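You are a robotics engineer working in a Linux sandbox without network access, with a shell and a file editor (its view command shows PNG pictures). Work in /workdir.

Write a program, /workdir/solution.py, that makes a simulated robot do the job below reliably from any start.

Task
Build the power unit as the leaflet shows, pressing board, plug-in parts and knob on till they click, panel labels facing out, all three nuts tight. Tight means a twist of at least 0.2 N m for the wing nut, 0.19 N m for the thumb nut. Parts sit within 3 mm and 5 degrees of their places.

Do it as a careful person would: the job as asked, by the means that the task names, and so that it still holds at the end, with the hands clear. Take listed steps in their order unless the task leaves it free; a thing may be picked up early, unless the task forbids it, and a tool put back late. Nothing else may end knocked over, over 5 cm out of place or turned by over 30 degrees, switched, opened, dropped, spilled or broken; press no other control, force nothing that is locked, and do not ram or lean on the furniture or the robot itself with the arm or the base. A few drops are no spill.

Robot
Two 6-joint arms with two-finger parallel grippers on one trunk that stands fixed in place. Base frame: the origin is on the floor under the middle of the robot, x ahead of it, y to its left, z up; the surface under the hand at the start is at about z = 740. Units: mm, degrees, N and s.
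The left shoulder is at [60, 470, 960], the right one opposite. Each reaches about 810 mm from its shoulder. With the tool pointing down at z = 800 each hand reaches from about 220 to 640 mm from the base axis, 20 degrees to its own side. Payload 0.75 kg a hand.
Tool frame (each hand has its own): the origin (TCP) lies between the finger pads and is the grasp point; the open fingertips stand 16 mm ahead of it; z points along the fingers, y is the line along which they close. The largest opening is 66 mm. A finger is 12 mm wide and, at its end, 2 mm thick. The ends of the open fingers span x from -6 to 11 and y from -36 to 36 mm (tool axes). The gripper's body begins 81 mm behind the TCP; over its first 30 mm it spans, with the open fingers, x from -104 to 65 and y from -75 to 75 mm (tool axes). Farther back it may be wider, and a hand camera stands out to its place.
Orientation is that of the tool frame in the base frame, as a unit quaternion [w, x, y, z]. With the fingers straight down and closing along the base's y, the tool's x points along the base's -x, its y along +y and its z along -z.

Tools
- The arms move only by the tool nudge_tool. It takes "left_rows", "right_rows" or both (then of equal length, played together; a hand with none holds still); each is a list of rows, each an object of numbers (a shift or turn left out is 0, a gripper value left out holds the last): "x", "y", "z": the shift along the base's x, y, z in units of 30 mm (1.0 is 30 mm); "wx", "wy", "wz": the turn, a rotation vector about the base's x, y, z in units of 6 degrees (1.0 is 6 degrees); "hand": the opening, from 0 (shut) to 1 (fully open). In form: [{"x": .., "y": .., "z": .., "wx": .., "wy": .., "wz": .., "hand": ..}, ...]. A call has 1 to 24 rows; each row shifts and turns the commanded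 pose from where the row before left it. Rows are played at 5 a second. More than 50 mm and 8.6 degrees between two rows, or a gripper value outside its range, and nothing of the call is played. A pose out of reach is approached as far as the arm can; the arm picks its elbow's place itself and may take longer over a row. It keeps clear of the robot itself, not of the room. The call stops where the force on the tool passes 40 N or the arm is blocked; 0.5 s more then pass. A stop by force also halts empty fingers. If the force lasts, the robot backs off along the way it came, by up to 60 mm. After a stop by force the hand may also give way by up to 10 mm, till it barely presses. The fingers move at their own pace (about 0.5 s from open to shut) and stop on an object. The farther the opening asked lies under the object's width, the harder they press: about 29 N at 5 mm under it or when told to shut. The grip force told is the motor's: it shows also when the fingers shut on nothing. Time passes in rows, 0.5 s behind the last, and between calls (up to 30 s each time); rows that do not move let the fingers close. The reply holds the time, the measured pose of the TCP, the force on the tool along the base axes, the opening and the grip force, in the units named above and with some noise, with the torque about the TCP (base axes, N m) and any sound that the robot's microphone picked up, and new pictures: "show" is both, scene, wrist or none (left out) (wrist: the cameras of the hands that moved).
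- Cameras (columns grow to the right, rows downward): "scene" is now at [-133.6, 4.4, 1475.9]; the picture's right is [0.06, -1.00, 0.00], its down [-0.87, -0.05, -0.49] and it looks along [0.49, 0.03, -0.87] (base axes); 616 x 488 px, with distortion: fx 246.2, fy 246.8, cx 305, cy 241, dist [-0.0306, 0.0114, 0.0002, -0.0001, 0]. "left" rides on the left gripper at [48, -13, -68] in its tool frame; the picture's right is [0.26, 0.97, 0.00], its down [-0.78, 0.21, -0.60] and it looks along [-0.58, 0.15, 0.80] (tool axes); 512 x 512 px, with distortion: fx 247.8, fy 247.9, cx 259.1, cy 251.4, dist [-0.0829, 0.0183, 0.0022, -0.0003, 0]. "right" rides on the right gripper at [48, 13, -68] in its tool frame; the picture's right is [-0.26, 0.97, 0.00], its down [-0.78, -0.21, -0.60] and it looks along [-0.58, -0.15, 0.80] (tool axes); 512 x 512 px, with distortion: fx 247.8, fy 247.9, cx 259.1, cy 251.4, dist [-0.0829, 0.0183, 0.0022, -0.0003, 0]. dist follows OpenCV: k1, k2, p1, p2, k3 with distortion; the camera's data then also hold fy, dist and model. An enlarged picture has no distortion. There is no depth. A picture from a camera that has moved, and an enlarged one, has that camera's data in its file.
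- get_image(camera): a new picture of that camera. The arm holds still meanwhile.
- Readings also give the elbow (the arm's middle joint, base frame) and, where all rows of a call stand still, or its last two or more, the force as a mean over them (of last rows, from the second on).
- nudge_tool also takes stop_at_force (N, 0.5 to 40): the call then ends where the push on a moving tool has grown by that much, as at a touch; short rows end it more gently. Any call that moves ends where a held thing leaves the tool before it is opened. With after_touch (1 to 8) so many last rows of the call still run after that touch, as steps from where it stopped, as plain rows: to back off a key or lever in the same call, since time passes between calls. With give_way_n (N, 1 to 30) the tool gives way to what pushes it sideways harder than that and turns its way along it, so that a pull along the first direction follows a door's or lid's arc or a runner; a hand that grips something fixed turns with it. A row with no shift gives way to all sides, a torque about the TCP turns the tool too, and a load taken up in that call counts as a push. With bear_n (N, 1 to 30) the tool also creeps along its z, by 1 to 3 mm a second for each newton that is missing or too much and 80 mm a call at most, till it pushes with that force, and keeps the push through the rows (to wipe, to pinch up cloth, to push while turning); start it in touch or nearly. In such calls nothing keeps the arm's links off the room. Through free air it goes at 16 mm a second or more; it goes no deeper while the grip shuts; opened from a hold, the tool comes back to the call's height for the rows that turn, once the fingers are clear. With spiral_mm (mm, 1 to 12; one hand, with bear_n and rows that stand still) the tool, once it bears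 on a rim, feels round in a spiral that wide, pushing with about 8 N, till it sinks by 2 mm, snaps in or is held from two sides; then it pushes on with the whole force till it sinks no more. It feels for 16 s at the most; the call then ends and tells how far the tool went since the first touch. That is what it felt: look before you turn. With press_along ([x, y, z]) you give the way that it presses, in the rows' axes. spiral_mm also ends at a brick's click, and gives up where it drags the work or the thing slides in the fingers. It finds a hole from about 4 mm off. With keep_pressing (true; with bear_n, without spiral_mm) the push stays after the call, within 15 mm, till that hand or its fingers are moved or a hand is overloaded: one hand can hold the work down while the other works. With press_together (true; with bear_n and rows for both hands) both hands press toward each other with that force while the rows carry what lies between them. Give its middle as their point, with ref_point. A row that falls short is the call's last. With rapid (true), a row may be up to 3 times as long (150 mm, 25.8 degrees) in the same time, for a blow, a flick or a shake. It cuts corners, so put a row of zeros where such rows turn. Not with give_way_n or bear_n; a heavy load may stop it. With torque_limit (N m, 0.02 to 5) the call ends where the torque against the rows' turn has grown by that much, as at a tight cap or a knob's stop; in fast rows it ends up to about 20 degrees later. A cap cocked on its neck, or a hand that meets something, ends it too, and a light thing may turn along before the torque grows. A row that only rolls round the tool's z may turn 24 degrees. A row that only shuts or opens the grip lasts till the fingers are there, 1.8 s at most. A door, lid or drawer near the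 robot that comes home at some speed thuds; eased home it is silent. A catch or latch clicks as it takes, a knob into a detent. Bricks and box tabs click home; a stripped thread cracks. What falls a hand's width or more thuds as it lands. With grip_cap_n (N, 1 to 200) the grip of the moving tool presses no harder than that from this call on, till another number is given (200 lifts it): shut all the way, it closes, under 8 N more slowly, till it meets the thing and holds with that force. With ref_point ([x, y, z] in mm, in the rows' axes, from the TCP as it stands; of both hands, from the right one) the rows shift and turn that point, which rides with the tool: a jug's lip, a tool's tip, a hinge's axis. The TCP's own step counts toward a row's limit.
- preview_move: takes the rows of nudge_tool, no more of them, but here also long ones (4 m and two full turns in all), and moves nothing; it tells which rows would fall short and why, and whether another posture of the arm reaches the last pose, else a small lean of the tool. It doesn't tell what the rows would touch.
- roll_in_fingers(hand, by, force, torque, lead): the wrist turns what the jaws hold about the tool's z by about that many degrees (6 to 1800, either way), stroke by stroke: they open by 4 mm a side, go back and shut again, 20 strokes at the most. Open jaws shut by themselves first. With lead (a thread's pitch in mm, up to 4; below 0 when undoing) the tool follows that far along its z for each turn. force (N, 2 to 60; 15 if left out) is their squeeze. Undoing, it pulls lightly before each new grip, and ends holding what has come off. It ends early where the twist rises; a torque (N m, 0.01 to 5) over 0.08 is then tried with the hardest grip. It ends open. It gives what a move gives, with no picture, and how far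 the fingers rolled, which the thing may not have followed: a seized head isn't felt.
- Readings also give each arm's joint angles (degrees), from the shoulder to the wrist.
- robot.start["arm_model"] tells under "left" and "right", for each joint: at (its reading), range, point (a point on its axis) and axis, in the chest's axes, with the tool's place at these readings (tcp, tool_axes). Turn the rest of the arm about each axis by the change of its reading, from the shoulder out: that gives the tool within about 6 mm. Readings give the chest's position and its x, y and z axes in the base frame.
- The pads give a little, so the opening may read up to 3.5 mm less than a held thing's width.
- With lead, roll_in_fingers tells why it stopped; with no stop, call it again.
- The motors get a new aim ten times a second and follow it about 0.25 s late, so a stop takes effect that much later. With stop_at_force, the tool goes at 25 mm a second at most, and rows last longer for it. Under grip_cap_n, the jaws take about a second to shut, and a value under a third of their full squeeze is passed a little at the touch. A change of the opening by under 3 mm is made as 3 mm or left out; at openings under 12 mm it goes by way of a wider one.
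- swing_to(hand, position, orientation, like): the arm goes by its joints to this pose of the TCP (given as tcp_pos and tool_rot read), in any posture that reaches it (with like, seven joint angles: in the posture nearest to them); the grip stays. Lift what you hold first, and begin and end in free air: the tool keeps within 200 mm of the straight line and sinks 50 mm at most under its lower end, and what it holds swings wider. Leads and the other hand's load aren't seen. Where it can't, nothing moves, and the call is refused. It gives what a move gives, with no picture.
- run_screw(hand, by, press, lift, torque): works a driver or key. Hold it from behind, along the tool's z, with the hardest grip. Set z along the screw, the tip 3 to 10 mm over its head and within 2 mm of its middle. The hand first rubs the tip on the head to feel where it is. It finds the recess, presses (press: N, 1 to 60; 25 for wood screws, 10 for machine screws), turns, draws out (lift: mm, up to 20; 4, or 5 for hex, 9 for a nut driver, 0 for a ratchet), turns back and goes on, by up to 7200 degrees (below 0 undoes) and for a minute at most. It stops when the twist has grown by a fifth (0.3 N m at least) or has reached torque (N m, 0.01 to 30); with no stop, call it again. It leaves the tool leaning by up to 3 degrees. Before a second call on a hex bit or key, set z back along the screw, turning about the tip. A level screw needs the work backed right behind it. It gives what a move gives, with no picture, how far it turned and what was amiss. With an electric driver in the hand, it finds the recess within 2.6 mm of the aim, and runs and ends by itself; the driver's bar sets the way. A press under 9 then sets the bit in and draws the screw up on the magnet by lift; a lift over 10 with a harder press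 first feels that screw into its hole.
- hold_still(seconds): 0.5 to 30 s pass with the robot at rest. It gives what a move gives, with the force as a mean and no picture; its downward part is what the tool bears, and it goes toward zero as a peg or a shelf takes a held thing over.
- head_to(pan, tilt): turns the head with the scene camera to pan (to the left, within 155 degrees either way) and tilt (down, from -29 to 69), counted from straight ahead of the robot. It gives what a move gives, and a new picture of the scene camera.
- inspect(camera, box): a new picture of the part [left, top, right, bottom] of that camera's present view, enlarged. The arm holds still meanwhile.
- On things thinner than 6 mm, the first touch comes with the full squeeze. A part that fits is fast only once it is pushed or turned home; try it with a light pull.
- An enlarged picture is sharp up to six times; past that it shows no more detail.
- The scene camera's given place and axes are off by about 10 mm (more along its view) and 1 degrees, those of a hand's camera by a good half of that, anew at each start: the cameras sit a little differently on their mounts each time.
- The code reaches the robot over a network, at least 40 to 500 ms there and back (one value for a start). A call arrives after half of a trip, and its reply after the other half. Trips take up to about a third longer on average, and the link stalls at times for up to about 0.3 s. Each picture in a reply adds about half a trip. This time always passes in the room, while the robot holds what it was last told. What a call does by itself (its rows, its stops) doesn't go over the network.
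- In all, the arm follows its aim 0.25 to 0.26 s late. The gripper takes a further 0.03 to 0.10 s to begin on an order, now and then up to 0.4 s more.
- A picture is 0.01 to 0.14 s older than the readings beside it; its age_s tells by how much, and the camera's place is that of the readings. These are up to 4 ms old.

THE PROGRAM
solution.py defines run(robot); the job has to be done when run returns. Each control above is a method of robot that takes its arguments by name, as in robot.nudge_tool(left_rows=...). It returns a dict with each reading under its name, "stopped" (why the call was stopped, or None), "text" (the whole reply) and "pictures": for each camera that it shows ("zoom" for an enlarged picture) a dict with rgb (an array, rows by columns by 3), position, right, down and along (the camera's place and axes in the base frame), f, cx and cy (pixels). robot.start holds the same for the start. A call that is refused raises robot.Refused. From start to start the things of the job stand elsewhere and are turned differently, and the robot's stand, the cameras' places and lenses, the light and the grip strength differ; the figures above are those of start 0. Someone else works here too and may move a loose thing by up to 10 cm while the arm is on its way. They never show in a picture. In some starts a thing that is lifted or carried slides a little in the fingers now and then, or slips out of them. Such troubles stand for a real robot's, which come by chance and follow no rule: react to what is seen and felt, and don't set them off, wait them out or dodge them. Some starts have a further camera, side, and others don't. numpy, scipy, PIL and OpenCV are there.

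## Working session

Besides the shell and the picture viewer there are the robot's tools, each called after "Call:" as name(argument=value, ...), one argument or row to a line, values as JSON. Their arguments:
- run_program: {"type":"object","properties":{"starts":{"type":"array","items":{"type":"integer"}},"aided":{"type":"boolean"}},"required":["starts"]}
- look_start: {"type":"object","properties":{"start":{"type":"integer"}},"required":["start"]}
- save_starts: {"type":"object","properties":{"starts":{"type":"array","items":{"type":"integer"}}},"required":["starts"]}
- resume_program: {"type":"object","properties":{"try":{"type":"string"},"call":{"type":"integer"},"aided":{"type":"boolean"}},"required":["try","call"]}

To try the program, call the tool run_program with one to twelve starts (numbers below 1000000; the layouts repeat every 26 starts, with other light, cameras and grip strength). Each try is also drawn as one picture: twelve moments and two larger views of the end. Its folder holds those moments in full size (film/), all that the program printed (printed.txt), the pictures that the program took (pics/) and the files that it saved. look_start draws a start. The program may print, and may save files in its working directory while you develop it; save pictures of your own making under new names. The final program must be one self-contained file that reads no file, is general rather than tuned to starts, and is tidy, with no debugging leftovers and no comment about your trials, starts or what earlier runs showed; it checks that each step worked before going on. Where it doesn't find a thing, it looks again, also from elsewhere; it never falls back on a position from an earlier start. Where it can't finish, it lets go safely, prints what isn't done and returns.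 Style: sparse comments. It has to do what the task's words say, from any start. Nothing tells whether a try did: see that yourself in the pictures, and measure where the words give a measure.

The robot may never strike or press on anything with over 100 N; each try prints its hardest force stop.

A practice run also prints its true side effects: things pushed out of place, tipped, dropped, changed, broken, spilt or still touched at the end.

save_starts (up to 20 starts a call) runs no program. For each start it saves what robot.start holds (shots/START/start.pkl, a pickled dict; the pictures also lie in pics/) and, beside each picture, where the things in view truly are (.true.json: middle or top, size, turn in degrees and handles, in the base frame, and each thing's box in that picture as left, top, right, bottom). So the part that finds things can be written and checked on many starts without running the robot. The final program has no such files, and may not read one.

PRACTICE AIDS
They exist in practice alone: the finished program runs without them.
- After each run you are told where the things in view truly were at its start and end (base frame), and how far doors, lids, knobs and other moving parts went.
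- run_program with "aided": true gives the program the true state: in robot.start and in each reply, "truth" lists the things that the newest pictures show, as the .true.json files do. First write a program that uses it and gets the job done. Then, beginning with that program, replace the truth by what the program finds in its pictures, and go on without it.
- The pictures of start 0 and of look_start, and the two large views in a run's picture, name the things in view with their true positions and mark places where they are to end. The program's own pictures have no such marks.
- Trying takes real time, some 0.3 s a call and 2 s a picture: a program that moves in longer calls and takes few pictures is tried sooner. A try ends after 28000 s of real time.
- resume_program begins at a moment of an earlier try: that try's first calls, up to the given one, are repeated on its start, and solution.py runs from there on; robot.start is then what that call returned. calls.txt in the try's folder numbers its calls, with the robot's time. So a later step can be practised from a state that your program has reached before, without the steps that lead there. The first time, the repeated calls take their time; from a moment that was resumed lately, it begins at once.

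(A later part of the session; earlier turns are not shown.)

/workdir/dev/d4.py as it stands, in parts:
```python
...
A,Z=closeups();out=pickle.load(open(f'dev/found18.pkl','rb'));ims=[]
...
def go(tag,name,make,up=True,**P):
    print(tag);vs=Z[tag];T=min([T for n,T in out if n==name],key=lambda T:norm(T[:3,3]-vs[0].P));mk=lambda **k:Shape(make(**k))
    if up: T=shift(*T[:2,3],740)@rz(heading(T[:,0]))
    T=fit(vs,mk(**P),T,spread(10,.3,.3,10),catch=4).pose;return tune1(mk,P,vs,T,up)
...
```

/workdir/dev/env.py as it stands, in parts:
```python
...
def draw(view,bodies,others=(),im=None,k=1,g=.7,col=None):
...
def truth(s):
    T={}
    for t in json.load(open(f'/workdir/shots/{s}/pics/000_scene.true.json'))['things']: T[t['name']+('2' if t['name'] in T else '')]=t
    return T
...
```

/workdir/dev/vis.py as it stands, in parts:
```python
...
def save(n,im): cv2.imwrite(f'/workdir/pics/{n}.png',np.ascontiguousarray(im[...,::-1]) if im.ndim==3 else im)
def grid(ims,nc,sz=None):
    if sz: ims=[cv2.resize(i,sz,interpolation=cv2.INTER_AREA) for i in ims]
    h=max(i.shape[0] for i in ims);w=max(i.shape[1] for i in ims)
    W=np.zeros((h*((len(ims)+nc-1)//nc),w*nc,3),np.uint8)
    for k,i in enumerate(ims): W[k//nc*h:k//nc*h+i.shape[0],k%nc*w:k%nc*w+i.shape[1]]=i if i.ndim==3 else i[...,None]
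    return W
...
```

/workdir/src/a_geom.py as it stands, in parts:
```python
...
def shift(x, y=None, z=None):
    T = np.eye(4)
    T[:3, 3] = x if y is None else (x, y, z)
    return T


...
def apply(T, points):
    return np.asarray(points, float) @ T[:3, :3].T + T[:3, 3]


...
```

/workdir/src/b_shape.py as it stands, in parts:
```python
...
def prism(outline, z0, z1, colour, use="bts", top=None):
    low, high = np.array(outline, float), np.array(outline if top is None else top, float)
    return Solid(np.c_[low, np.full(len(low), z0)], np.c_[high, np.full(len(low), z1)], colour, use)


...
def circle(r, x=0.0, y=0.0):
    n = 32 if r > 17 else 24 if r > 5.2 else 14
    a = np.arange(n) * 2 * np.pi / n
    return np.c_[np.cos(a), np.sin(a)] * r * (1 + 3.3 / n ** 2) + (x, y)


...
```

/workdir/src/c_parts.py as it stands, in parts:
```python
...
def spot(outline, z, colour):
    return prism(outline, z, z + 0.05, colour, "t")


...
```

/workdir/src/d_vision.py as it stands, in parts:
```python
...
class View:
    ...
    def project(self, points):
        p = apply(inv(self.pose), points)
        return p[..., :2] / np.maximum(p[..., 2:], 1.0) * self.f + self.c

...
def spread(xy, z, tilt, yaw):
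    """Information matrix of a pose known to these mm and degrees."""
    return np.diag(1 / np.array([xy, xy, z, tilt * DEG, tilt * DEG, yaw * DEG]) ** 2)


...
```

```bash
cd /workdir && cat dev/env.py dev/v1.py dev/d1.py dev/vis.py dev/show.py; cat solution.py; cat dev/v4.py
```

```text
import glob,pickle,json,sys,time
for _f in sorted(glob.glob('/workdir/src/*.py')): exec(compile(open(_f).read(),_f,'exec'))
sys.path.insert(0,'/workdir/dev')
from vis import stitch,save,grid,bright
np.set_printoptions(precision=2,suppress=True,linewidth=200)
def draw(view,bodies,others=(),im=None,k=1,g=.7,col=None):
    if im is None: im=cv2.resize(bright(view.rgb,g),None,fx=k,fy=k,interpolation=cv2.INTER_CUBIC)
    for i,(s,T) in enumerate(bodies):
        if len(s.a)==0: continue
        o=Outline(view,s,T,[b for j,b in enumerate(bodies) if j!=i]+list(others),2500)
        if not len(o): continue
        for p,sg in zip(o.place(T)[0],o.signed):
            cv2.circle(im,tuple(int(x) for x in ((p+.5)*k-.5)*16),10,col or ((255,0,0) if sg else (255,0,255)),-1,cv2.LINE_AA,4)
    return im
def lab(im,t):
    im=np.ascontiguousarray(im);cv2.putText(im,str(t),(3,16),0,.55,(0,0,0),4);cv2.putText(im,str(t),(3,16),0,.55,(255,255,0),1);return im
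def ortho(views,poses,x0,x1,y0,y1,z,k=6,step=10,g=.8):
    Y,X=np.mgrid[y1:y0:-1/k,x0:x1:1/k];ims=[]
    for v,T in zip(views,poses):
        uv=v.project(apply(T,np.stack([X,Y,X*0+z],-1))).astype(np.float32)
        im=cv2.remap(v.rgb,uv[...,0],uv[...,1],cv2.INTER_CUBIC).astype(np.float32);im[~v.inside(uv)]=np.nan;ims.append(im)
    im=bright(np.nan_to_num(np.nanmedian(ims,0) if len(ims)>1 else ims[0]),g)
    for x in np.arange(np.ceil(x0/step)*step,x1,step):
        cv2.putText(im,'%g'%x,(int((x-x0)*k)-8,12),0,.4,(255,255,0),1)
        for y in np.arange(np.ceil(y0/step)*step,y1,step):
            cv2.drawMarker(im,(int(round((x-x0)*k)),int(round((y1-y)*k))),(255,0,0),0,5);cv2.putText(im,'%g'%y,(0,int((y1-y)*k)+4),0,.4,(255,255,0),1)
    return im
def tune(make,P,free,views,poses,priors=None,others=None,it=(4,3,2.5,2.5),sig=1.5):
    """fit shape parameters and one pose per view"""
    P=dict(P);poses=list(poses);p0=list(poses);P0=dict(P)
    for width in it:
        sh=make(P);alt=[make({**P,k:P[k]+.01}) for k in free];n=len(free);N=n+6*len(views)
        H=np.zeros((N,N));g=np.zeros(N);sc=[]
        H[:n,:n]=np.eye(n)/sig**2;g[:n]=[(P0[k]-P[k])/sig**2 for k in free]
        for i,(v,T) in enumerate(zip(views,poses)):
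            o=Outline(v,sh,T,others[i] if others else getattr(v,'hand',()),2500);s=slice(n+6*i,n+6*i+6)
            pr=spread(30,30,10,10) if priors is None else priors
            H[s,s]+=pr;g[s]+=pr@offset(T,p0[i])
            if len(o)<10: continue
            e,st,J=o.match(T,int(width+1),1,.7*width);A=np.zeros((len(e),N));A[:,s]=J
            for j,a in enumerate(alt):
                dp=((a.a-sh.a)[o.edge]*(1-o.along[:,None])+(a.b-sh.b)[o.edge]*o.along[:,None])/.01
                A[:,j]=((dp@T[:3,:3].T)*J[:,:3]).sum(1)
            w=o.weight*st/(1+(e/(.5*width))**2)**2*.3
            H+=(A*w[:,None]).T@A;g+=A.T@(w*e);sc.append(o.weight@(st/(1+(e/1.5)**4))/o.weight.sum())
        d=np.linalg.solve(H,g)
        for j,k in enumerate(free): P[k]+=d[j]
        poses=[moved(T,d[n+6*i:n+6*i+6]) for i,T in enumerate(poses)]
    sd=np.sqrt(np.diag(np.linalg.inv(H)))
    print('scores',np.array(sc));print(', '.join(f'{k}={P[k]:.2f}'+('?' if sd[j]>.3 else '') for j,k in enumerate(free)))
    return P,poses
def truth(s):
    T={}
    for t in json.load(open(f'/workdir/shots/{s}/pics/000_scene.true.json'))['things']: T[t['name']+('2' if t['name'] in T else '')]=t
    return T
def readpose(r,h):
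    q=r[h+'_tool_rot'];T=shift(r[h+'_tcp_pos']);T[:3,:3]=Rotation.from_quat([*q[1:],q[0]]).as_matrix();return T
class FakeArm:
    def __init__(s,side): s.balance=np.ones(3);s.side=side;s.kin=Kinematics(side);s.shoulder=shift(SHOULDERS[side])
    locate=Arm.locate
def mkview(l,A):
    v=View.__new__(View);v.rgb=cv2.imdecode(l['jpg'],1);v.f,v.c,v.read,v.q,v.width=l['f'],l['c'],l['read'],l['q'],l['width']
    v.size=np.array(v.rgb.shape[1::-1]);v.blurred={};v.shape=v.codes=None;v.arm=A[l['side']];return v.arm.locate(v)
def packview(v,**k): return dict(side=v.arm.side,jpg=cv2.imencode('.png',v.rgb)[1],f=v.f,c=v.c,read=v.read,q=v.q,width=v.width,**k)
def survey_data(s):
    L=pickle.load(open(glob.glob(f'/workdir/runs/01[78]_start{s}/log.pkl')[0],'rb'));A={h:FakeArm(h) for h in SHOULDERS}
    try:
        for h,(m,e) in pickle.load(open(f'/workdir/dev/cal{s}.pkl','rb')).items(): A[h].kin.mount,A[h].kin.errors=m,e
    except FileNotFoundError: pass
    return A,[mkview(l,A) for l in L]
U=np.array([1,1,1,57.3,57.3,57.3])
def closeups():
    L,C=pickle.load(open('/workdir/runs/019_start18/log.pkl','rb'));A={h:FakeArm(h) for h in SHOULDERS};Z={}
    for h,(m,e) in C.items(): A[h].kin.mount,A[h].kin.errors=m,e
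    for l in L: v=mkview(l,A);v.P=l.get('P');Z.setdefault(l['tag'],[]).append(v)
    return A,Z
exec(open('/workdir/dev/env.py').read())
LOOKOUTS={'right':[(25, 20, 80, 10, 95, 40), (55, 5, 90, 10, 70, 135), (35, 10, 115, 40, 50, 115), (-15, 5, 115, 50, 55, 65), (45, 20, 70, -15, 105, -90), (55, 45, 55, -30, 75, -75), (50, 20, 95, -40, 40, -90), (50, 35, 60, -30, 70, -150), (45, 5, 115, -35, 60, -160), (30, 15, 80, -15, 65, -155), (25, 10, 90, -35, 65, -150)],
'left':[(-55, 5, 95, 0, 85, -65), (-25, 15, 85, -5, 100, -15), (-30, 20, 85, 10, 55, -35), (-60, 50, 45, 20, 100, -120), (-5, 5, 120, -60, 45, -100), (20, 10, 90, -5, 60, -145), (30, -5, 95, 0, 65, -140), (10, 20, 100, -10, 90, 5), (15, 15, 80, 5, 105, 25), (10, -5, 120, 30, 60, 85), (5, 15, 90, 25, 75, 115), (-30, 10, 110, 45, 55, 130), (-50, 0, 125, 50, 35, 60), (-55, 45, 50, 25, 80, 90)]}
PARK=np.array([0,-20,115,0,85,0])*DEG
if __name__=='__main__':
    body=np.array([(x,y,z) for x in(-110,65) for y in(-82,82) for z in(-75,-135)]+[(0,36,16),(0,-36,16)])
    for s,L in LOOKOUTS.items():
        K=Kinematics(s);L=[PARK/DEG]+L+[PARK/DEG];b=np.vstack([apply(K.tool(q*DEG),body) for a,c in zip(L,L[1:]) for q in np.linspace(a,c,20)])
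        print(b[:,2].min(),(b[:,0]-.25*(b[:,2]-740)).max(),b[:,0].min())
    print([(r['left_tcp_pos'],r['right_tcp_pos']) for r in [pickle.load(open(f'shots/{s}/start.pkl','rb')) for s in range(0,28,3)]])
exec(open('/workdir/dev/env.py').read())
def together(name,*parts): return Shape(SHAPES[name].solids+[s.at(T) for n,T in parts for s in SHAPES[n].solids])
SH=dict(SHAPES);SH['rack']=together('rack',('front panel',shift(0,-20,4)),('rear panel',shift(0,20,4)));SH['fuse holder']=together('fuse holder',('fuse',shift(0,-18,8)),('fuse',shift(0,18,8)))
ORDER=[('lid','z',1),('board','z',1),('chassis','z',1),('rack','z',1),('fuse holder','z',1),('transformer','z',1),('seat','z',1),('relay','zxy',1),('capacitor','zx',2),('terminal block','zy',1),('knob','z',1),('choke','z',1),('thumb nut','z',2),('disc','z',1),('fan','z',1),('heat sink','z',1),('wing nut','z',1)]
for s in map(int,sys.argv[1:]):
    A,V=survey_data(s);t0=time.time();F=Finder(V);out=[];txt=''
    top,opn=F.bench();T=find_leaflet(V,match_features(V));F.explain(SH['leaflet'],T,True);out.append(('leaflet',T));TR=truth(s)
    for name,sides,n in ORDER:
        area=grown(top,1)&~F.covered()
        if SH[name].radius<50: area&=~grown(grown(~grown(opn|F.covered(),1)&~(F.bare&grown(opn,4)),-9),13)|(F.CELLS[...,0]<550)
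        sh=SH[name];t1=time.time();f=F.find(sh,rests(sh,sides),area,(0,np.pi) if name in('lid','board','chassis','rack') else (0,));g=[]
        for x in f:
            if all(norm(apply(x.pose,sh.middle)-apply(y.pose,sh.middle))>15 for y in g): g.append(x)
        for x in g[:n]: F.explain(sh,x.pose,name=='leaflet');out.append((name,x.pose))
        txt+=f'{name[:5]} '+'/'.join(f'{x.score*100:.0f}' for x in g[:n+1])+' '
        for x in g[:n]:
            c=apply(x.pose,sh.middle);t=[t for k,t in TR.items() if name in k]
            if t:
                t=min(t,key=lambda t:norm(c-t['centre']));e=norm(c-t['centre'])
                if e>5 and name!='transformer': txt+=f'(!{e:.0f}) '
        for v in V: v.blurred={}
    print(s,round(time.time()-t0),txt);pickle.dump(out,open(f'dev/found{s}.pkl','wb'))
    X,Y=np.mgrid[900:140:-2,950:-600:-2];P=np.stack([X,Y,X*0+741],-1).reshape(-1,3);eye=np.array([500,150,1e5])
    _,c,_,who=cast([(SH[n],T) for n,T in out],eye,unit(P-eye));im=np.uint8(list(PALETTE.values()))[c].reshape(*X.shape,3)
    b=F.bare[np.clip((X-140)//4,0,189),(Y+700)//4];im[(who.reshape(X.shape)<0)&~b]=(90,0,90);save(f'f{s}',lab(im,s))
import numpy as np,cv2,pickle
def stitch(pics,F=None):
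    F=F or np.mean([p['f'] for p in pics])
    x0=min(-p['cx']/p['f'] for p in pics);x1=max((512-p['cx'])/p['f'] for p in pics)
    y0=min(-p['cy']/p['f'] for p in pics);y1=max((512-p['cy'])/p['f'] for p in pics)
    sz=(int((x1-x0)*F),int((y1-y0)*F));cx,cy=-x0*F,-y0*F
    W=np.zeros((sz[1],sz[0],3),np.uint8)
    for p in pics:
        s=F/p['f'];M=np.array([[s,0,cx-.5-s*(p["cx"]-.5)],[0,s,cy-.5-s*(p["cy"]-.5)]])
        w=cv2.warpAffine(p['rgb'],M,sz);m=cv2.erode(cv2.warpAffine(np.ones(p['rgb'].shape[:2],np.uint8),M,sz,flags=0),np.ones((3,3)))
        W[m>0]=w[m>0]
    o=dict(pics[0]);o.update(rgb=W,f=F,cx=cx,cy=cy);return o
def save(n,im): cv2.imwrite(f'/workdir/pics/{n}.png',np.ascontiguousarray(im[...,::-1]) if im.ndim==3 else im)
def grid(ims,nc,sz=None):
    if sz: ims=[cv2.resize(i,sz,interpolation=cv2.INTER_AREA) for i in ims]
    h=max(i.shape[0] for i in ims);w=max(i.shape[1] for i in ims)
    W=np.zeros((h*((len(ims)+nc-1)//nc),w*nc,3),np.uint8)
    for k,i in enumerate(ims): W[k//nc*h:k//nc*h+i.shape[0],k%nc*w:k%nc*w+i.shape[1]]=i if i.ndim==3 else i[...,None]
    return W
def bright(im,g=.6): return (255*(im/255.)**g).astype(np.uint8)
def project(c,P):
    d=np.asarray(P,float)-c['position'];z=d@c['along'];x=d@c['right']/z;y=d@c['down']/z
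    if 'dist' in c:
        k1,k2,p1,p2,_=c['dist'];r=x*x+y*y;g=1+k1*r+k2*r*r
        x,y=x*g+2*p1*x*y+p2*(r+2*x*x),y*g+p1*(r+2*y*y)+2*p2*x*y
    return np.stack([c['cx']+c['f']*x,c['cy']+c.get('fy',c['f'])*y],-1)
exec(open('/workdir/dev/env.py').read())
save('c1',grid([cv2.imread(f'pics/f{s}.png')[...,::-1] for s in sys.argv[1:]],2))
exec(open('/workdir/dev/v1.py').read().split("if __name__")[0])
def run(robot):
    A={s:Arm(robot,s) for s in SHOULDERS};log=[];V=[];rng=np.random.default_rng(0)
    def go(a,q,w=None):
        s=a.play(a.paced(np.linspace(a.q,q,20)),w)
        if s: print('STOP',s)
    go(A['right'],PARK)
    for side,a in A.items():
        for i,q in enumerate(LOOKOUTS[side]):
            go(a,np.array(q)*DEG,(66,66,45,66,20)[i%5]);V.append(a.picture());log.append(packview(V[-1],tag='survey'))
        go(a,PARK,66);find_mount(a,[v for v in V if v.arm is a])
    for v in V: v.arm.locate(v)
    calibrate(A.values(),V,match_features(V),[8,6,4,3,2,1,.5,.3,.2,.15,.15])
    TG={'left':[('lid',332,626,752,75),('rack',510,555,770,140),('rackend',510,440,765,50),('seat',249,358,747,35),('transformer',286,263,755,40),('thumb nut',228,132,747,24),('capacitor',303,119,752,35),('holder',294,25,750,55)],
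      'right':[('disc',205,-28,744,32),('knob',228,-144,748,24),('relay',304,-66,751,30),('terminal block',386,-120,747,32),('wing nut',402,-206,747,26),('thumb nut2',472,-152,747,24),('choke',543,-244,750,28),('fan',617,-126,765,42),('heat sink',600,26,756,40)]}
    body=np.array([(x,y,z) for x in(-110,65) for y in(-82,82) for z in(-75,-135)]+[(0,36,16),(0,-36,16)])
    for side,a in A.items():
        for k,(name,*P,r) in enumerate(TG[side]):
            P=np.array(P,float)
            for roll in (-135,-45,45,135)[::1 if k%2 else -1]:
                best=None
                for _ in range(1500):
                    T=turn(np.r_[rng.normal(0,.3,2),0])@rz(rng.uniform(-3.2,3.2))@DOWN;d=rng.uniform(130,330)
                    T[:3,3]=P-apply(T@a.kin.eye,unit(np.array([0,rng.uniform(-.75,-.45),1]))*d);q=a.kin.rough_joints(T);b=apply(T,body)
                    if slack(q)<8*DEG or b[:,2].min()<(845 if side=='left' else 815) or (b[:,0]-.25*(b[:,2]-740)).max()>600 or b[:,0].min()<180: continue
                    c=d+abs(q[5]/DEG-roll)*2
                    if best is None or c<best[0]: best=c,q
                path=[]
                for q in np.linspace(a.q,best[1],20):
                    T=a.kin.tool(q);path.append(a.kin.joints(shift(0,0,max(0,(843 if side=='left' else 813)-apply(T,body)[:,2].min()))@T))
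                a.play(a.paced(path));p=apply(inv(a.tool@a.kin.eye),P);uv=p[:2]/p[2]*V[0].f+256;h=max(43,r*1.2*248/p[2]);uv=np.clip(uv,h,512-h) if h<256 else np.array([256,256]);h=min(h,256)
                log.append(packview(a.picture([*(uv-h),*(uv+h)]),tag=name,P=P))
        go(a,PARK)
    pickle.dump((log,{h:(a.kin.mount,a.kin.errors) for h,a in A.items()}),open('log.pkl','wb'))
exec(open('/workdir/dev/env.py').read())
NOM={'left':shift(47.52,-12.33,-68.22)@turn((-.54383,-.41802,1.26411)),'right':shift(48.38,12.69,-67.25)@turn((-.4474,-.58219,1.7591))}
rng=np.random.default_rng(0)
X,Y=np.mgrid[200:781:30,-480:831:30];cells=np.c_[X.ravel(),Y.ravel(),np.full(X.size,745)]
cells=cells[~((cells[:,0]>690)&(cells[:,1]>50))]
dens=np.exp(-.5*(((cells[:,0]-520)/130)**2+((cells[:,1]+20)/170)**2))+.3*np.exp(-.5*(((cells[:,0]-420)/100)**2+((cells[:,1]-450)/130)**2))
body=np.array([(x,y,z) for x in(-110,65) for y in(-82,82) for z in(-75,-135)]+[(0,36,16),(0,-36,16)])
cover=np.zeros(len(cells));out={}
for side,n in (('right',11),('left',14)):
    K=Kinematics(side,NOM[side]);C=[];sg=1 if side=='left' else -1
    while len(C)<3000:
        T=shift(rng.uniform(250,520),rng.uniform(-50,750) if sg>0 else rng.uniform(-480,80),rng.uniform(900,1090))@turn(np.r_[rng.normal(0,.35,2),0])@rz(rng.uniform(-3.2,3.2))@DOWN
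        q=np.round(K.joints(T)/DEG/5)*5*DEG;T=K.tool(q);b=apply(T,body)
        if slack(q)<12*DEG or q[2]<45*DEG or q[4]<30*DEG or abs(q[3])>65*DEG or b[:,2].min()<880 or (b[:,0]-.25*(b[:,2]-740)).max()>530 or b[:,0].min()<190 or norm(b[:,:2]-SHOULDERS[side][:2],axis=1).min()<200: continue
        P,D=K.camera(q);p=apply(inv(P),cells);uv=p[:,:2]/np.maximum(p[:,2:],1)*248+256
        vis=(p[:,2]>50)&(uv>15).all(1)&(uv<497).all(1)&((uv[:,1]<170)|(abs(uv[:,0]-250)<60)&(uv[:,1]<400))
        d=cells-P[:3,3];dist=norm(d,axis=1);res=dist/248/np.sqrt(-d[:,2]/dist)
        w=dens*vis*np.clip(2.2-res,0,1);u=d/dist[:,None];H=np.zeros((6,6))
        Pj=np.eye(3)-u[:,:,None]*u[:,None];A=np.concatenate([Pj/dist[:,None,None],np.cross(np.eye(3)[None],u[:,None]).transpose(0,2,1)],2)
        H=np.einsum('n,nij,nik->jk',w,A,A)/(.3*DEG)**2
        if w.sum()<8: H*=.1
        H=np.linalg.inv(np.linalg.inv(H+1e-9*np.eye(6))+np.diag([.1]*3+[(.06*DEG)**2]*3));D=D*K.SPREAD
        C.append((q,D.T@H@D,vis*np.clip(2.7-res,0,1)*(-d[:,2]/dist>.6)))
    W=[]
    while len(W)<300:
        T=shift(rng.uniform(250,650),rng.uniform(-100,600) if sg>0 else rng.uniform(-450,100),770)@turn(np.r_[rng.normal(0,.4,2)*(rng.random()<.5),0])@rz(rng.uniform(-3.2,3.2))@DOWN
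        q=K.joints(T)
        if slack(q)>0:
            P,D=K.camera(q);D=(D[:3]-skew(T[:3,3]-P[:3,3])@D[3:])*K.SPREAD;W.append(D.T@D)
    W=np.mean(W,0);mine=np.where(cells[:,1]*sg>-30,1,.3)*((cells[:,1]<100)|(sg>0))
    Hs=np.array([c[1] for c in C]);Cv=np.array([c[2] for c in C]);sel=[]
    for it in range(3*n):
        if len(sel)==n: sel.pop(0)
        sd=np.sqrt(np.einsum('nij,ji->n',np.linalg.inv(np.eye(36)+Hs[sel].sum(0)+Hs),W))
        cov=(np.exp(-.9*(cover+Cv[sel].sum(0)+Cv))*mine).sum(1)/mine.sum()
        k=np.argmin(sd+6*cov);sel.append(k)
    cover+=Cv[sel].sum(0);print(side,sd[k],cov[k])
    Q=[C[k][0] for k in sel];Ts=[K.tool(q) for q in Q]+[shift(320,sg*160,1050)@DOWN]
    Dm=np.array([[max(norm(a[:3,3]-b[:3,3])/40,norm(offset(a,b)[3:])/DEG/7.4,abs((K.joints(a)-K.joints(b))@[1,0,0,0,0,-1])/DEG/7.4) for a in Ts] for b in Ts]);best=None
    for r in range(200):
        o=[n]+list(rng.permutation(n));L=lambda o:Dm[o[:-1],o[1:]].sum();imp=True
        while imp:
            imp=False
            for i in range(1,n):
                for j in range(i+2,n+2):
                    o2=o[:i]+o[i:j][::-1]+o[j:]
                    if L(o2)<L(o)-1e-9: o=o2;imp=True
        if best is None or L(o)<L(best): best=o
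    print('rows',L(best))
    for k in best[1:]: print(Ts[k][:3,3].round(),Ts[k][:3,2],end=';')
    print();print([tuple(int(round(x)) for x in Q[k]/DEG) for k in best[1:]])
print(np.percentile(cover,[0,2,10,50]),cells[np.argsort(cover)[:6]])
```

View /workdir/pics/leaf.png

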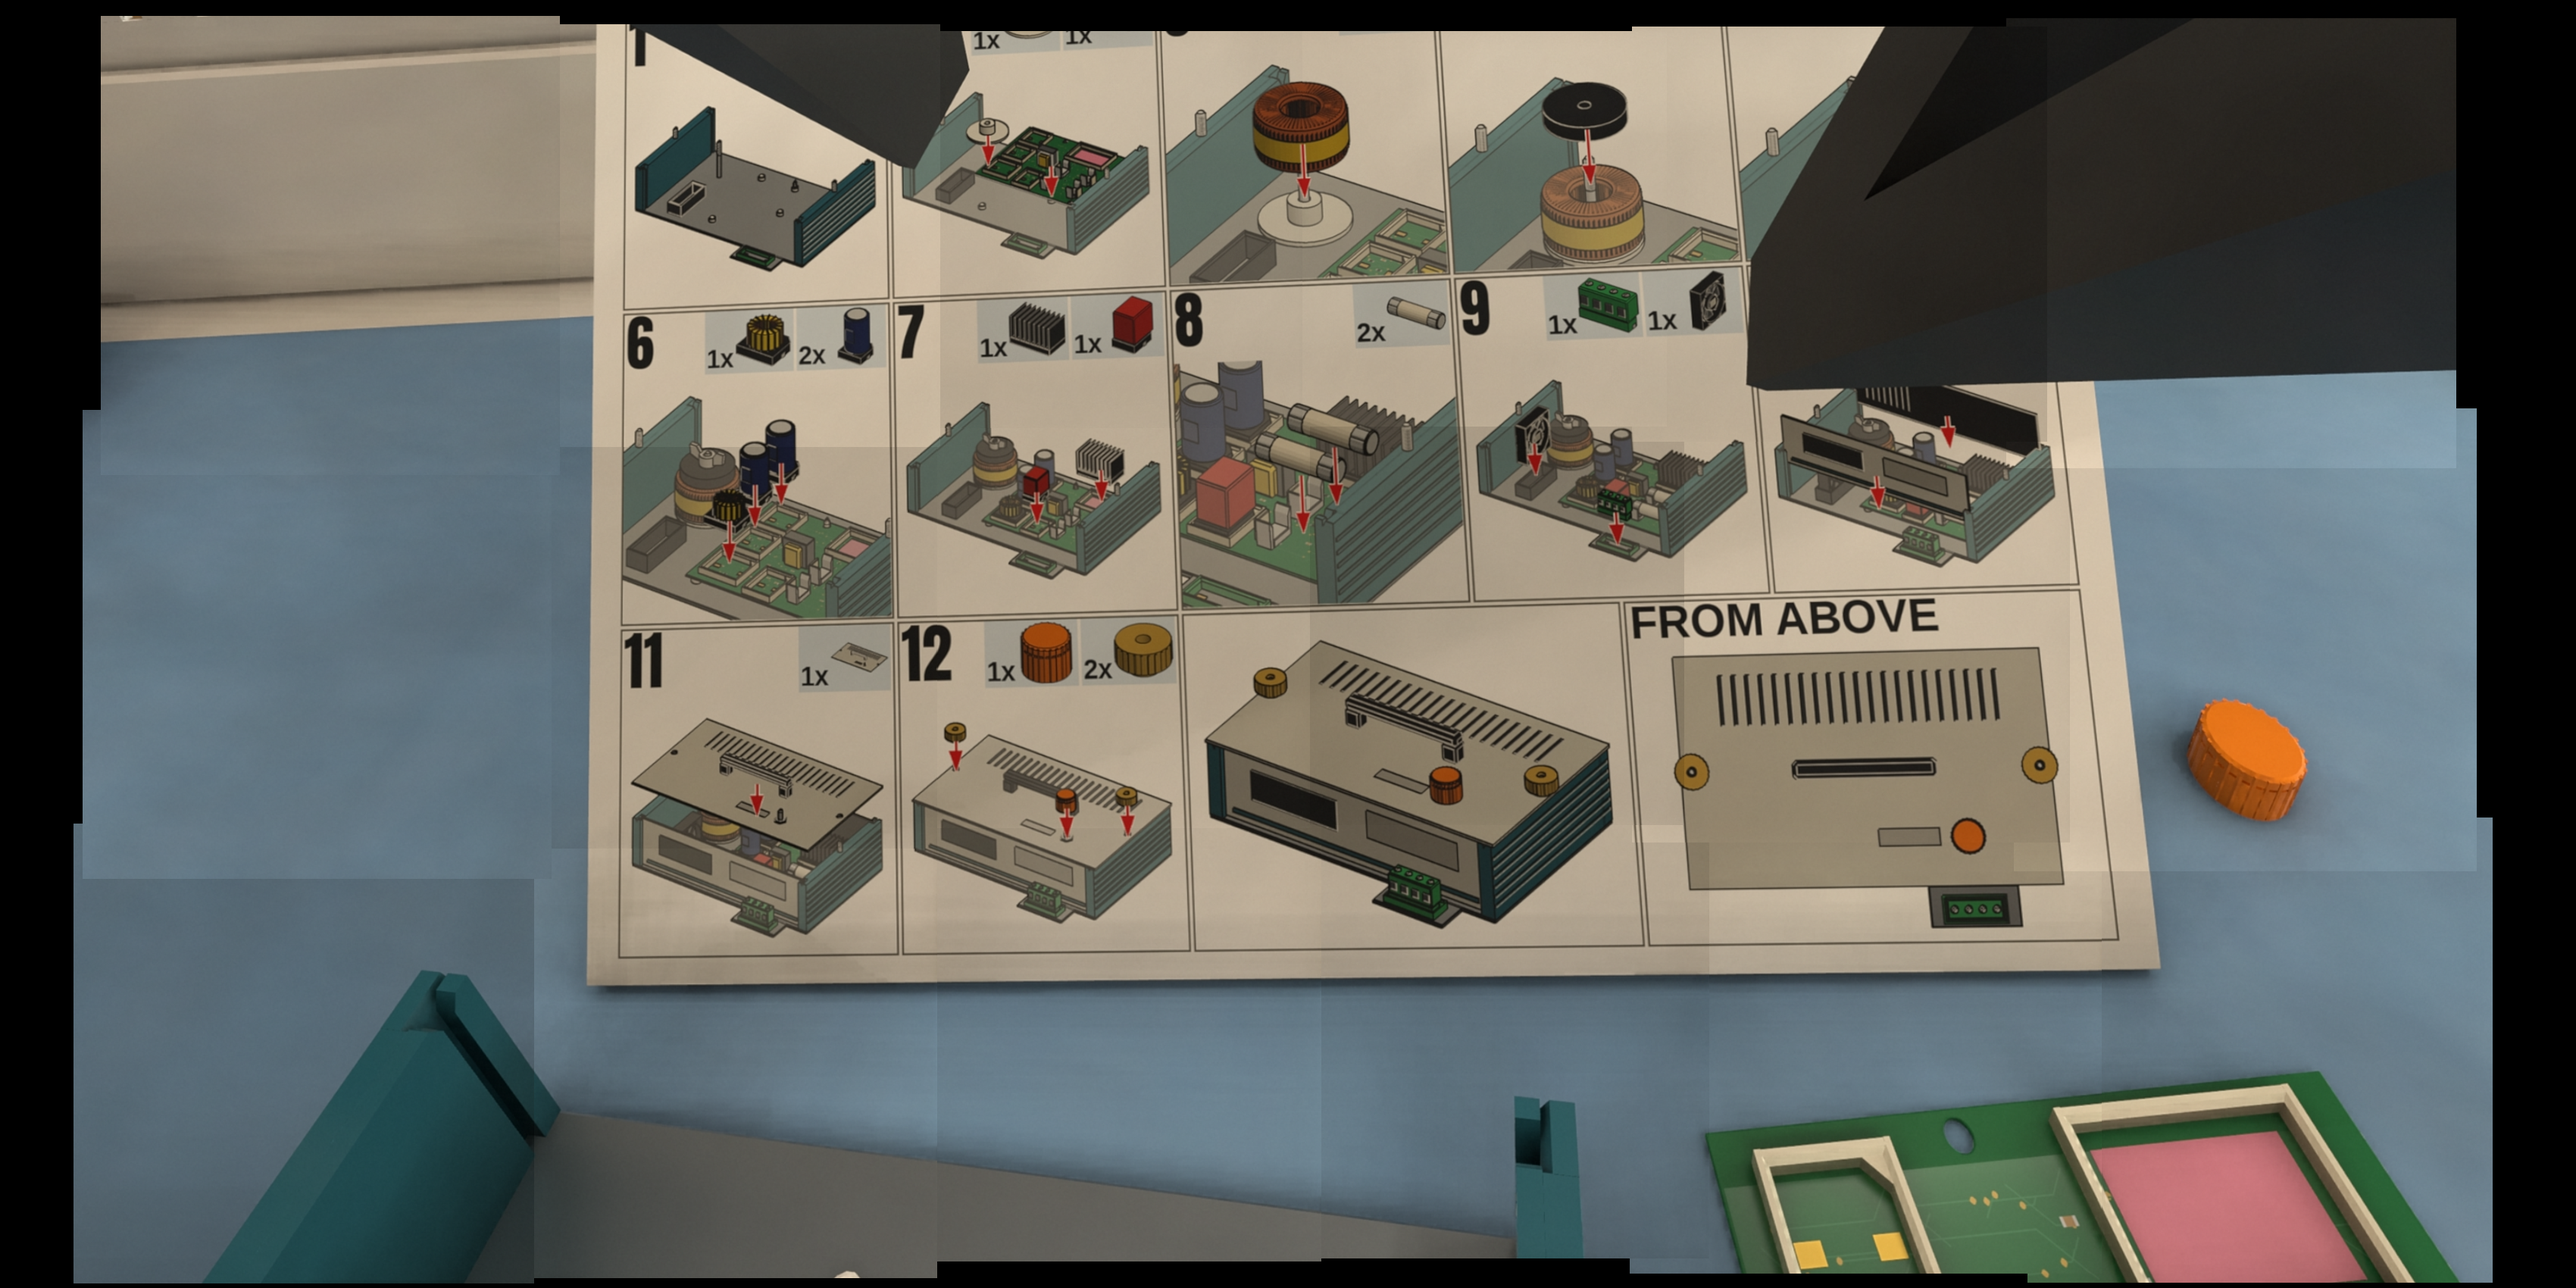

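View /workdir/pics/c1.png

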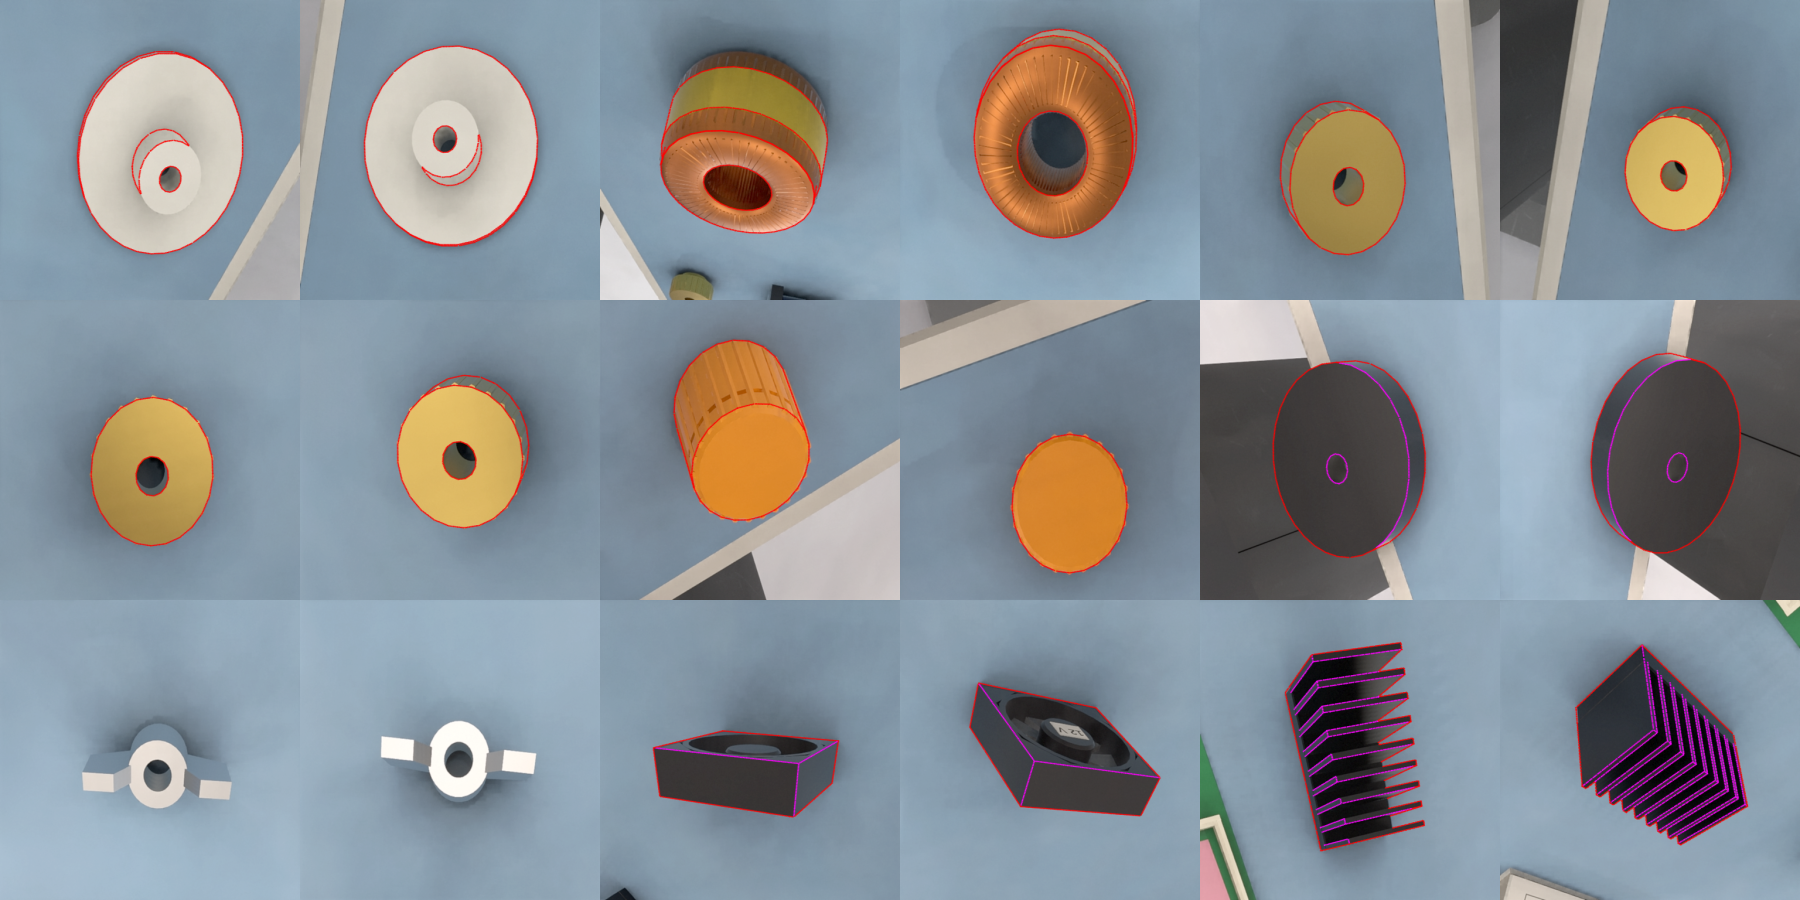

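```bash
cd /workdir && cat dev/d4.py; python3 -c "
exec(open('dev/env.py').read())
for s in range(26):
    T=truth(s)
    print(s,' '.join(f\"{k[:4]}({v['centre'][0]},{v['centre'][1]},{v.get('turn',v.get('yaw'))})\" for k,v in T.items() if any(w in k for w in ('chassis','board','lid','rack','holder'))))
print(truth(18).keys()); print(truth(18)['chassis'] if 'chassis' in truth(18) else '')
"
```

```text
exec(open('/workdir/dev/env.py').read())
A,Z=closeups();out=pickle.load(open(f'dev/found18.pkl','rb'));ims=[]
def tune1(make,P,views,T,up=True,it=(9,6,4,3,2.5,2.5)):
    P=dict(P);P0=dict(P);free=list(P);n=len(free);D=np.zeros((len(views),6));T0=T
    for width in it:
        sh=make(**P);alt=[make(**{**P,k:P[k]+.01}) for k in free];N=n+6+6*len(views);H=np.zeros((N,N));g=np.zeros(N);sc=[]
        H[:n,:n]=np.eye(n)/2**2;g[:n]=[(P0[k]-P[k])/4 for k in free];pr=spread(10,.3,.3,10) if up else spread(10,2,2,10);H[n:n+6,n:n+6]=pr;g[n:n+6]=pr@offset(T,T0)
        for i,v in enumerate(views):
            s=slice(n+6+6*i,n+12+6*i);X=moved(T,D[i]);pr=spread(.4,.3,.15,.15);H[s,s]+=pr;g[s]-=pr@D[i];o=Outline(v,sh,X,v.hand,1200)
            if len(o)<10: continue
            e,st,J=o.match(X,int(width+1),1,.7*width);B=np.zeros((len(e),N));B[:,s]=B[:,n:n+6]=J
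            for j,a in enumerate(alt): B[:,j]=((((a.a-sh.a)[o.edge]*(1-o.along[:,None])+(a.b-sh.b)[o.edge]*o.along[:,None])/.01@X[:3,:3].T)*J[:,:3]).sum(1)
            w=o.weight*st/(1+(e/(.5*width))**2)**2*1.5/width**2;H+=(B*w[:,None]).T@B;g+=B.T@(w*e);sc.append(o.weight@(st/(1+(e/1.5)**4))/o.weight.sum())
        d=np.linalg.solve(H,g)
        for j,k in enumerate(free): P[k]+=d[j]
        T=moved(T,d[n:n+6]);D+=d[n+6:].reshape(-1,6)
    sd=np.sqrt(np.diag(np.linalg.inv(H)));print('  sc',np.array(sc),'z',(T[2,3]-740).round(2),'D',abs(D[:,:2]).max(1),', '.join(f'{k}={P[k]:.2f}'+('?' if sd[j]>.5 else '') for j,k in enumerate(free)))
    for i in range(len(views)): ims.append(cv2.resize(draw(views[i],[(make(**P),moved(T,D[i]))],views[i].hand),(300,300),interpolation=cv2.INTER_AREA))
    return T
def go(tag,name,make,up=True,**P):
    print(tag);vs=Z[tag];T=min([T for n,T in out if n==name],key=lambda T:norm(T[:3,3]-vs[0].P));mk=lambda **k:Shape(make(**k))
    if up: T=shift(*T[:2,3],740)@rz(heading(T[:,0]))
    T=fit(vs,mk(**P),T,spread(10,.3,.3,10),catch=4).pose;return tune1(mk,P,vs,T,up)
if __name__=='__main__':
  go('seat','seat',lambda R,t,r,h,o:[rod(R,0,t,'white'),rod(r,t,h,'white'),spot(circle(o),h,'grey')],R=27,t=3,r=9.9,h=15,o=3.4)
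  go('transformer','transformer',lambda R,R2,a,b,c,h,r,o:[rod(r,0,30-c,'copper','',r_top=R),rod(R,30-c,a,'copper','s'),rod(R2,a,b,'yellow'),rod(R,b,c,'copper','s'),rod(R,c,h,'copper',r_top=r),spot(circle(o),h,'black')],R=26.6,R2=27,a=7.5,b=22.5,c=26.6,h=29,r=24,o=11.6)
  for t in('thumb nut','thumb nut2'): go(t,'thumb nut',lambda r,h,o:[rod(r,0,h,'brass'),spot(circle(o),h,'ink')],r=12,h=13,o=3.3)
  go('knob','knob',lambda r,h:[rod(r,0,h,'orange')],r=12,h=18)
  go('disc','disc',lambda r,h,o:[rod(r,0,h,'black'),spot(circle(o),h,'ink')],r=23,h=9,o=3.4)
  def wn(r,h,o,a,b,c,d,t):
    w=prism([(6.3,1),(a,b),(a,c),(d,c),(6.3,h)],-t,t,'metal');return [rod(r,0,h,'metal'),spot(circle(o),h,'ink'),w.at(rx(90*DEG)),w.at(rz(np.pi)@rx(90*DEG))]
  go('wing nut','wing nut',wn,r=7.1,h=9,o=3.35,a=17,b=5.1,c=14,d=10.1,t=1.9)
  go('fan','fan',lambda a,b,h:[prism(rect(a,b),0,h,'black')],a=15,b=50,h=50)
  go('heat sink','heat sink',lambda a,b,h,t,z:[prism(rect(a,b),0,z,'black','bs')]+[prism(rect(t,b,x),z,h,'black','ts') for x in np.linspace(-1,1,9)*(a-t)/2],a=50,b=30,h=32,t=1.6,z=5)
  save('c1',grid(ims[::2],6))
0 unit(487.0,263.0,-96.0) unit(346.0,636.0,-79.0) main(530.0,7.0,-87.0)
1 unit(435.0,113.0,-93.0) unit(333.0,426.0,-91.0) main(528.0,-149.0,31.0)
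2 unit(519.0,204.0,-92.0) unit(336.0,560.0,-63.0) main(505.0,-42.0,-70.0)
3 unit(448.0,90.0,-91.0) unit(346.0,428.0,74.0) main(515.0,-145.0,-90.0)
4 unit(448.0,114.0,-85.0) unit(346.0,415.0,-86.0) main(510.0,-132.0,-93.0)
5 unit(592.0,146.0,99.0) unit(440.0,475.0,88.0) main(631.0,-112.0,-83.0)
6 unit(430.0,217.0,-87.0) unit(324.0,518.0,78.0) main(667.0,-115.0,-125.0)
7 unit(438.0,223.0,-87.0) unit(332.0,577.0,-88.0) main(552.0,-21.0,95.0)
8 unit(441.0,311.0,-87.0) unit(368.0,636.0,-96.0) main(544.0,71.0,-83.0)
9 unit(496.0,50.0,-90.0) unit(377.0,469.0,99.0) main(587.0,-203.0,-92.0)
10 unit(443.0,122.0,-90.0) unit(335.0,429.0,-77.0) main(477.0,-140.0,-92.0)
11 unit(531.0,207.0,-89.0) unit(356.0,594.0,-90.0) main(434.0,-177.0,-177.0)
12 unit(469.0,244.0,-178.0) unit(363.0,556.0,-92.0) main(509.0,-22.0,-89.0)
13 unit(562.0,141.0,-96.0) unit(446.0,472.0,-77.0) main(640.0,-93.0,-92.0)
14 unit(460.0,299.0,-74.0) unit(342.0,685.0,-82.0) main(571.0,29.0,-99.0)
15 unit(486.0,202.0,-81.0) unit(358.0,537.0,95.0) main(598.0,-86.0,57.0)
16 unit(496.0,100.0,-90.0) unit(410.0,435.0,-103.0) main(565.0,-145.0,-90.0)
17 unit(483.0,121.0,-91.0) unit(413.0,511.0,-89.0) main(582.0,-124.0,-106.0)
18 unit(485.0,267.0,-83.0) unit(332.0,626.0,112.0) main(491.0,15.0,-84.0)
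19 unit(446.0,150.0,-90.0) unit(352.0,493.0,78.0) main(526.0,-79.0,-86.0)
20 unit(502.0,48.0,-75.0) unit(345.0,461.0,85.0) main(562.0,-198.0,-88.0)
21 unit(476.0,252.0,-91.0) unit(361.0,569.0,-95.0) main(633.0,-66.0,-165.0)
22 unit(453.0,154.0,-89.0) unit(339.0,453.0,-100.0) main(530.0,-121.0,-83.0)
23 unit(484.0,144.0,-179.0) unit(352.0,415.0,82.0) main(533.0,-126.0,-101.0)
24 unit(481.0,72.0,8.0) unit(323.0,425.0,-79.0) main(515.0,-133.0,-92.0)
25 unit(520.0,168.0,-178.0) unit(380.0,540.0,113.0) main(593.0,-91.0,-97.0)
dict_keys(['unit chassis', 'white transformer seat', 'ring transformer', 'clamp disc', 'case fan', 'white front panel', 'black rear panel', 'unit lid', 'main board', 'blue capacitor', 'blue capacitor2', 'yellow choke', 'red relay', 'black heat sink', 'white fuse', 'white fuse2'])
```

```bash
cd /workdir && cat > dev/d5.py <<'EOF'
__name__='x'
exec(open('/workdir/dev/d4.py').read())
vs=Z['wing nut']
f=max([fit(vs,SHAPES['wing nut'],shift(402,-206,740)@rz(a),spread(10,.3,.3,20),search=12,catch=4) for a in np.arange(0,3.14,.3)],key=lambda f:f.score);print(f.score,f.pose[:3,3])
out[:]=[o for o in out if o[0]!='wing nut']+[('wing nut',f.pose)];pickle.dump(out,open('dev/found18.pkl','wb'))
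def wn(r,h,o,a,b,c,d,t):
    w=prism([(6.3,1),(a,b),(a,c),(d,c),(6.3,h)],-t,t,'metal');return [rod(r,0,h,'metal'),spot(circle(o),h,'ink'),w.at(rx(90*DEG)),w.at(rz(np.pi)@rx(90*DEG))]
go('wing nut','wing nut',wn,r=7.1,h=9,o=3.35,a=17,b=5.1,c=14,d=10.1,t=1.9)
T=[T for n,T in out if n=='lid'][0]
for v in Z['lid']:
    f=fit(v,SHAPES['lid'],T,spread(3,1,1,2),catch=3);print(f.score)
    im=draw(v,[(SHAPES['lid'],f.pose)],v.hand,k=4)
    for P in ((70,-48,10),(40,0,12)):
        u,w=(v.project(apply(f.pose,P))*4).astype(int).clip(150,2048-150);ims.append(im[w-150:w+150,u-150:u+150])
save('c1',grid(ims,4))
EOF
python3 dev/d5.py
```

```text
0.5884069407034114 [ 400.81 -206.01  738.44]
wing nut
  sc [0.91 0.84 0.92 0.85] z -1.49 D [0.18 0.46 0.16 0.2 ] r=7.10, h=9.03, o=3.35, a=17.21, b=5.54, c=14.11, d=10.07, t=1.86
0.9015247075107046
0.9214922588136821
0.9013028213024491
0.8909184837089267
```

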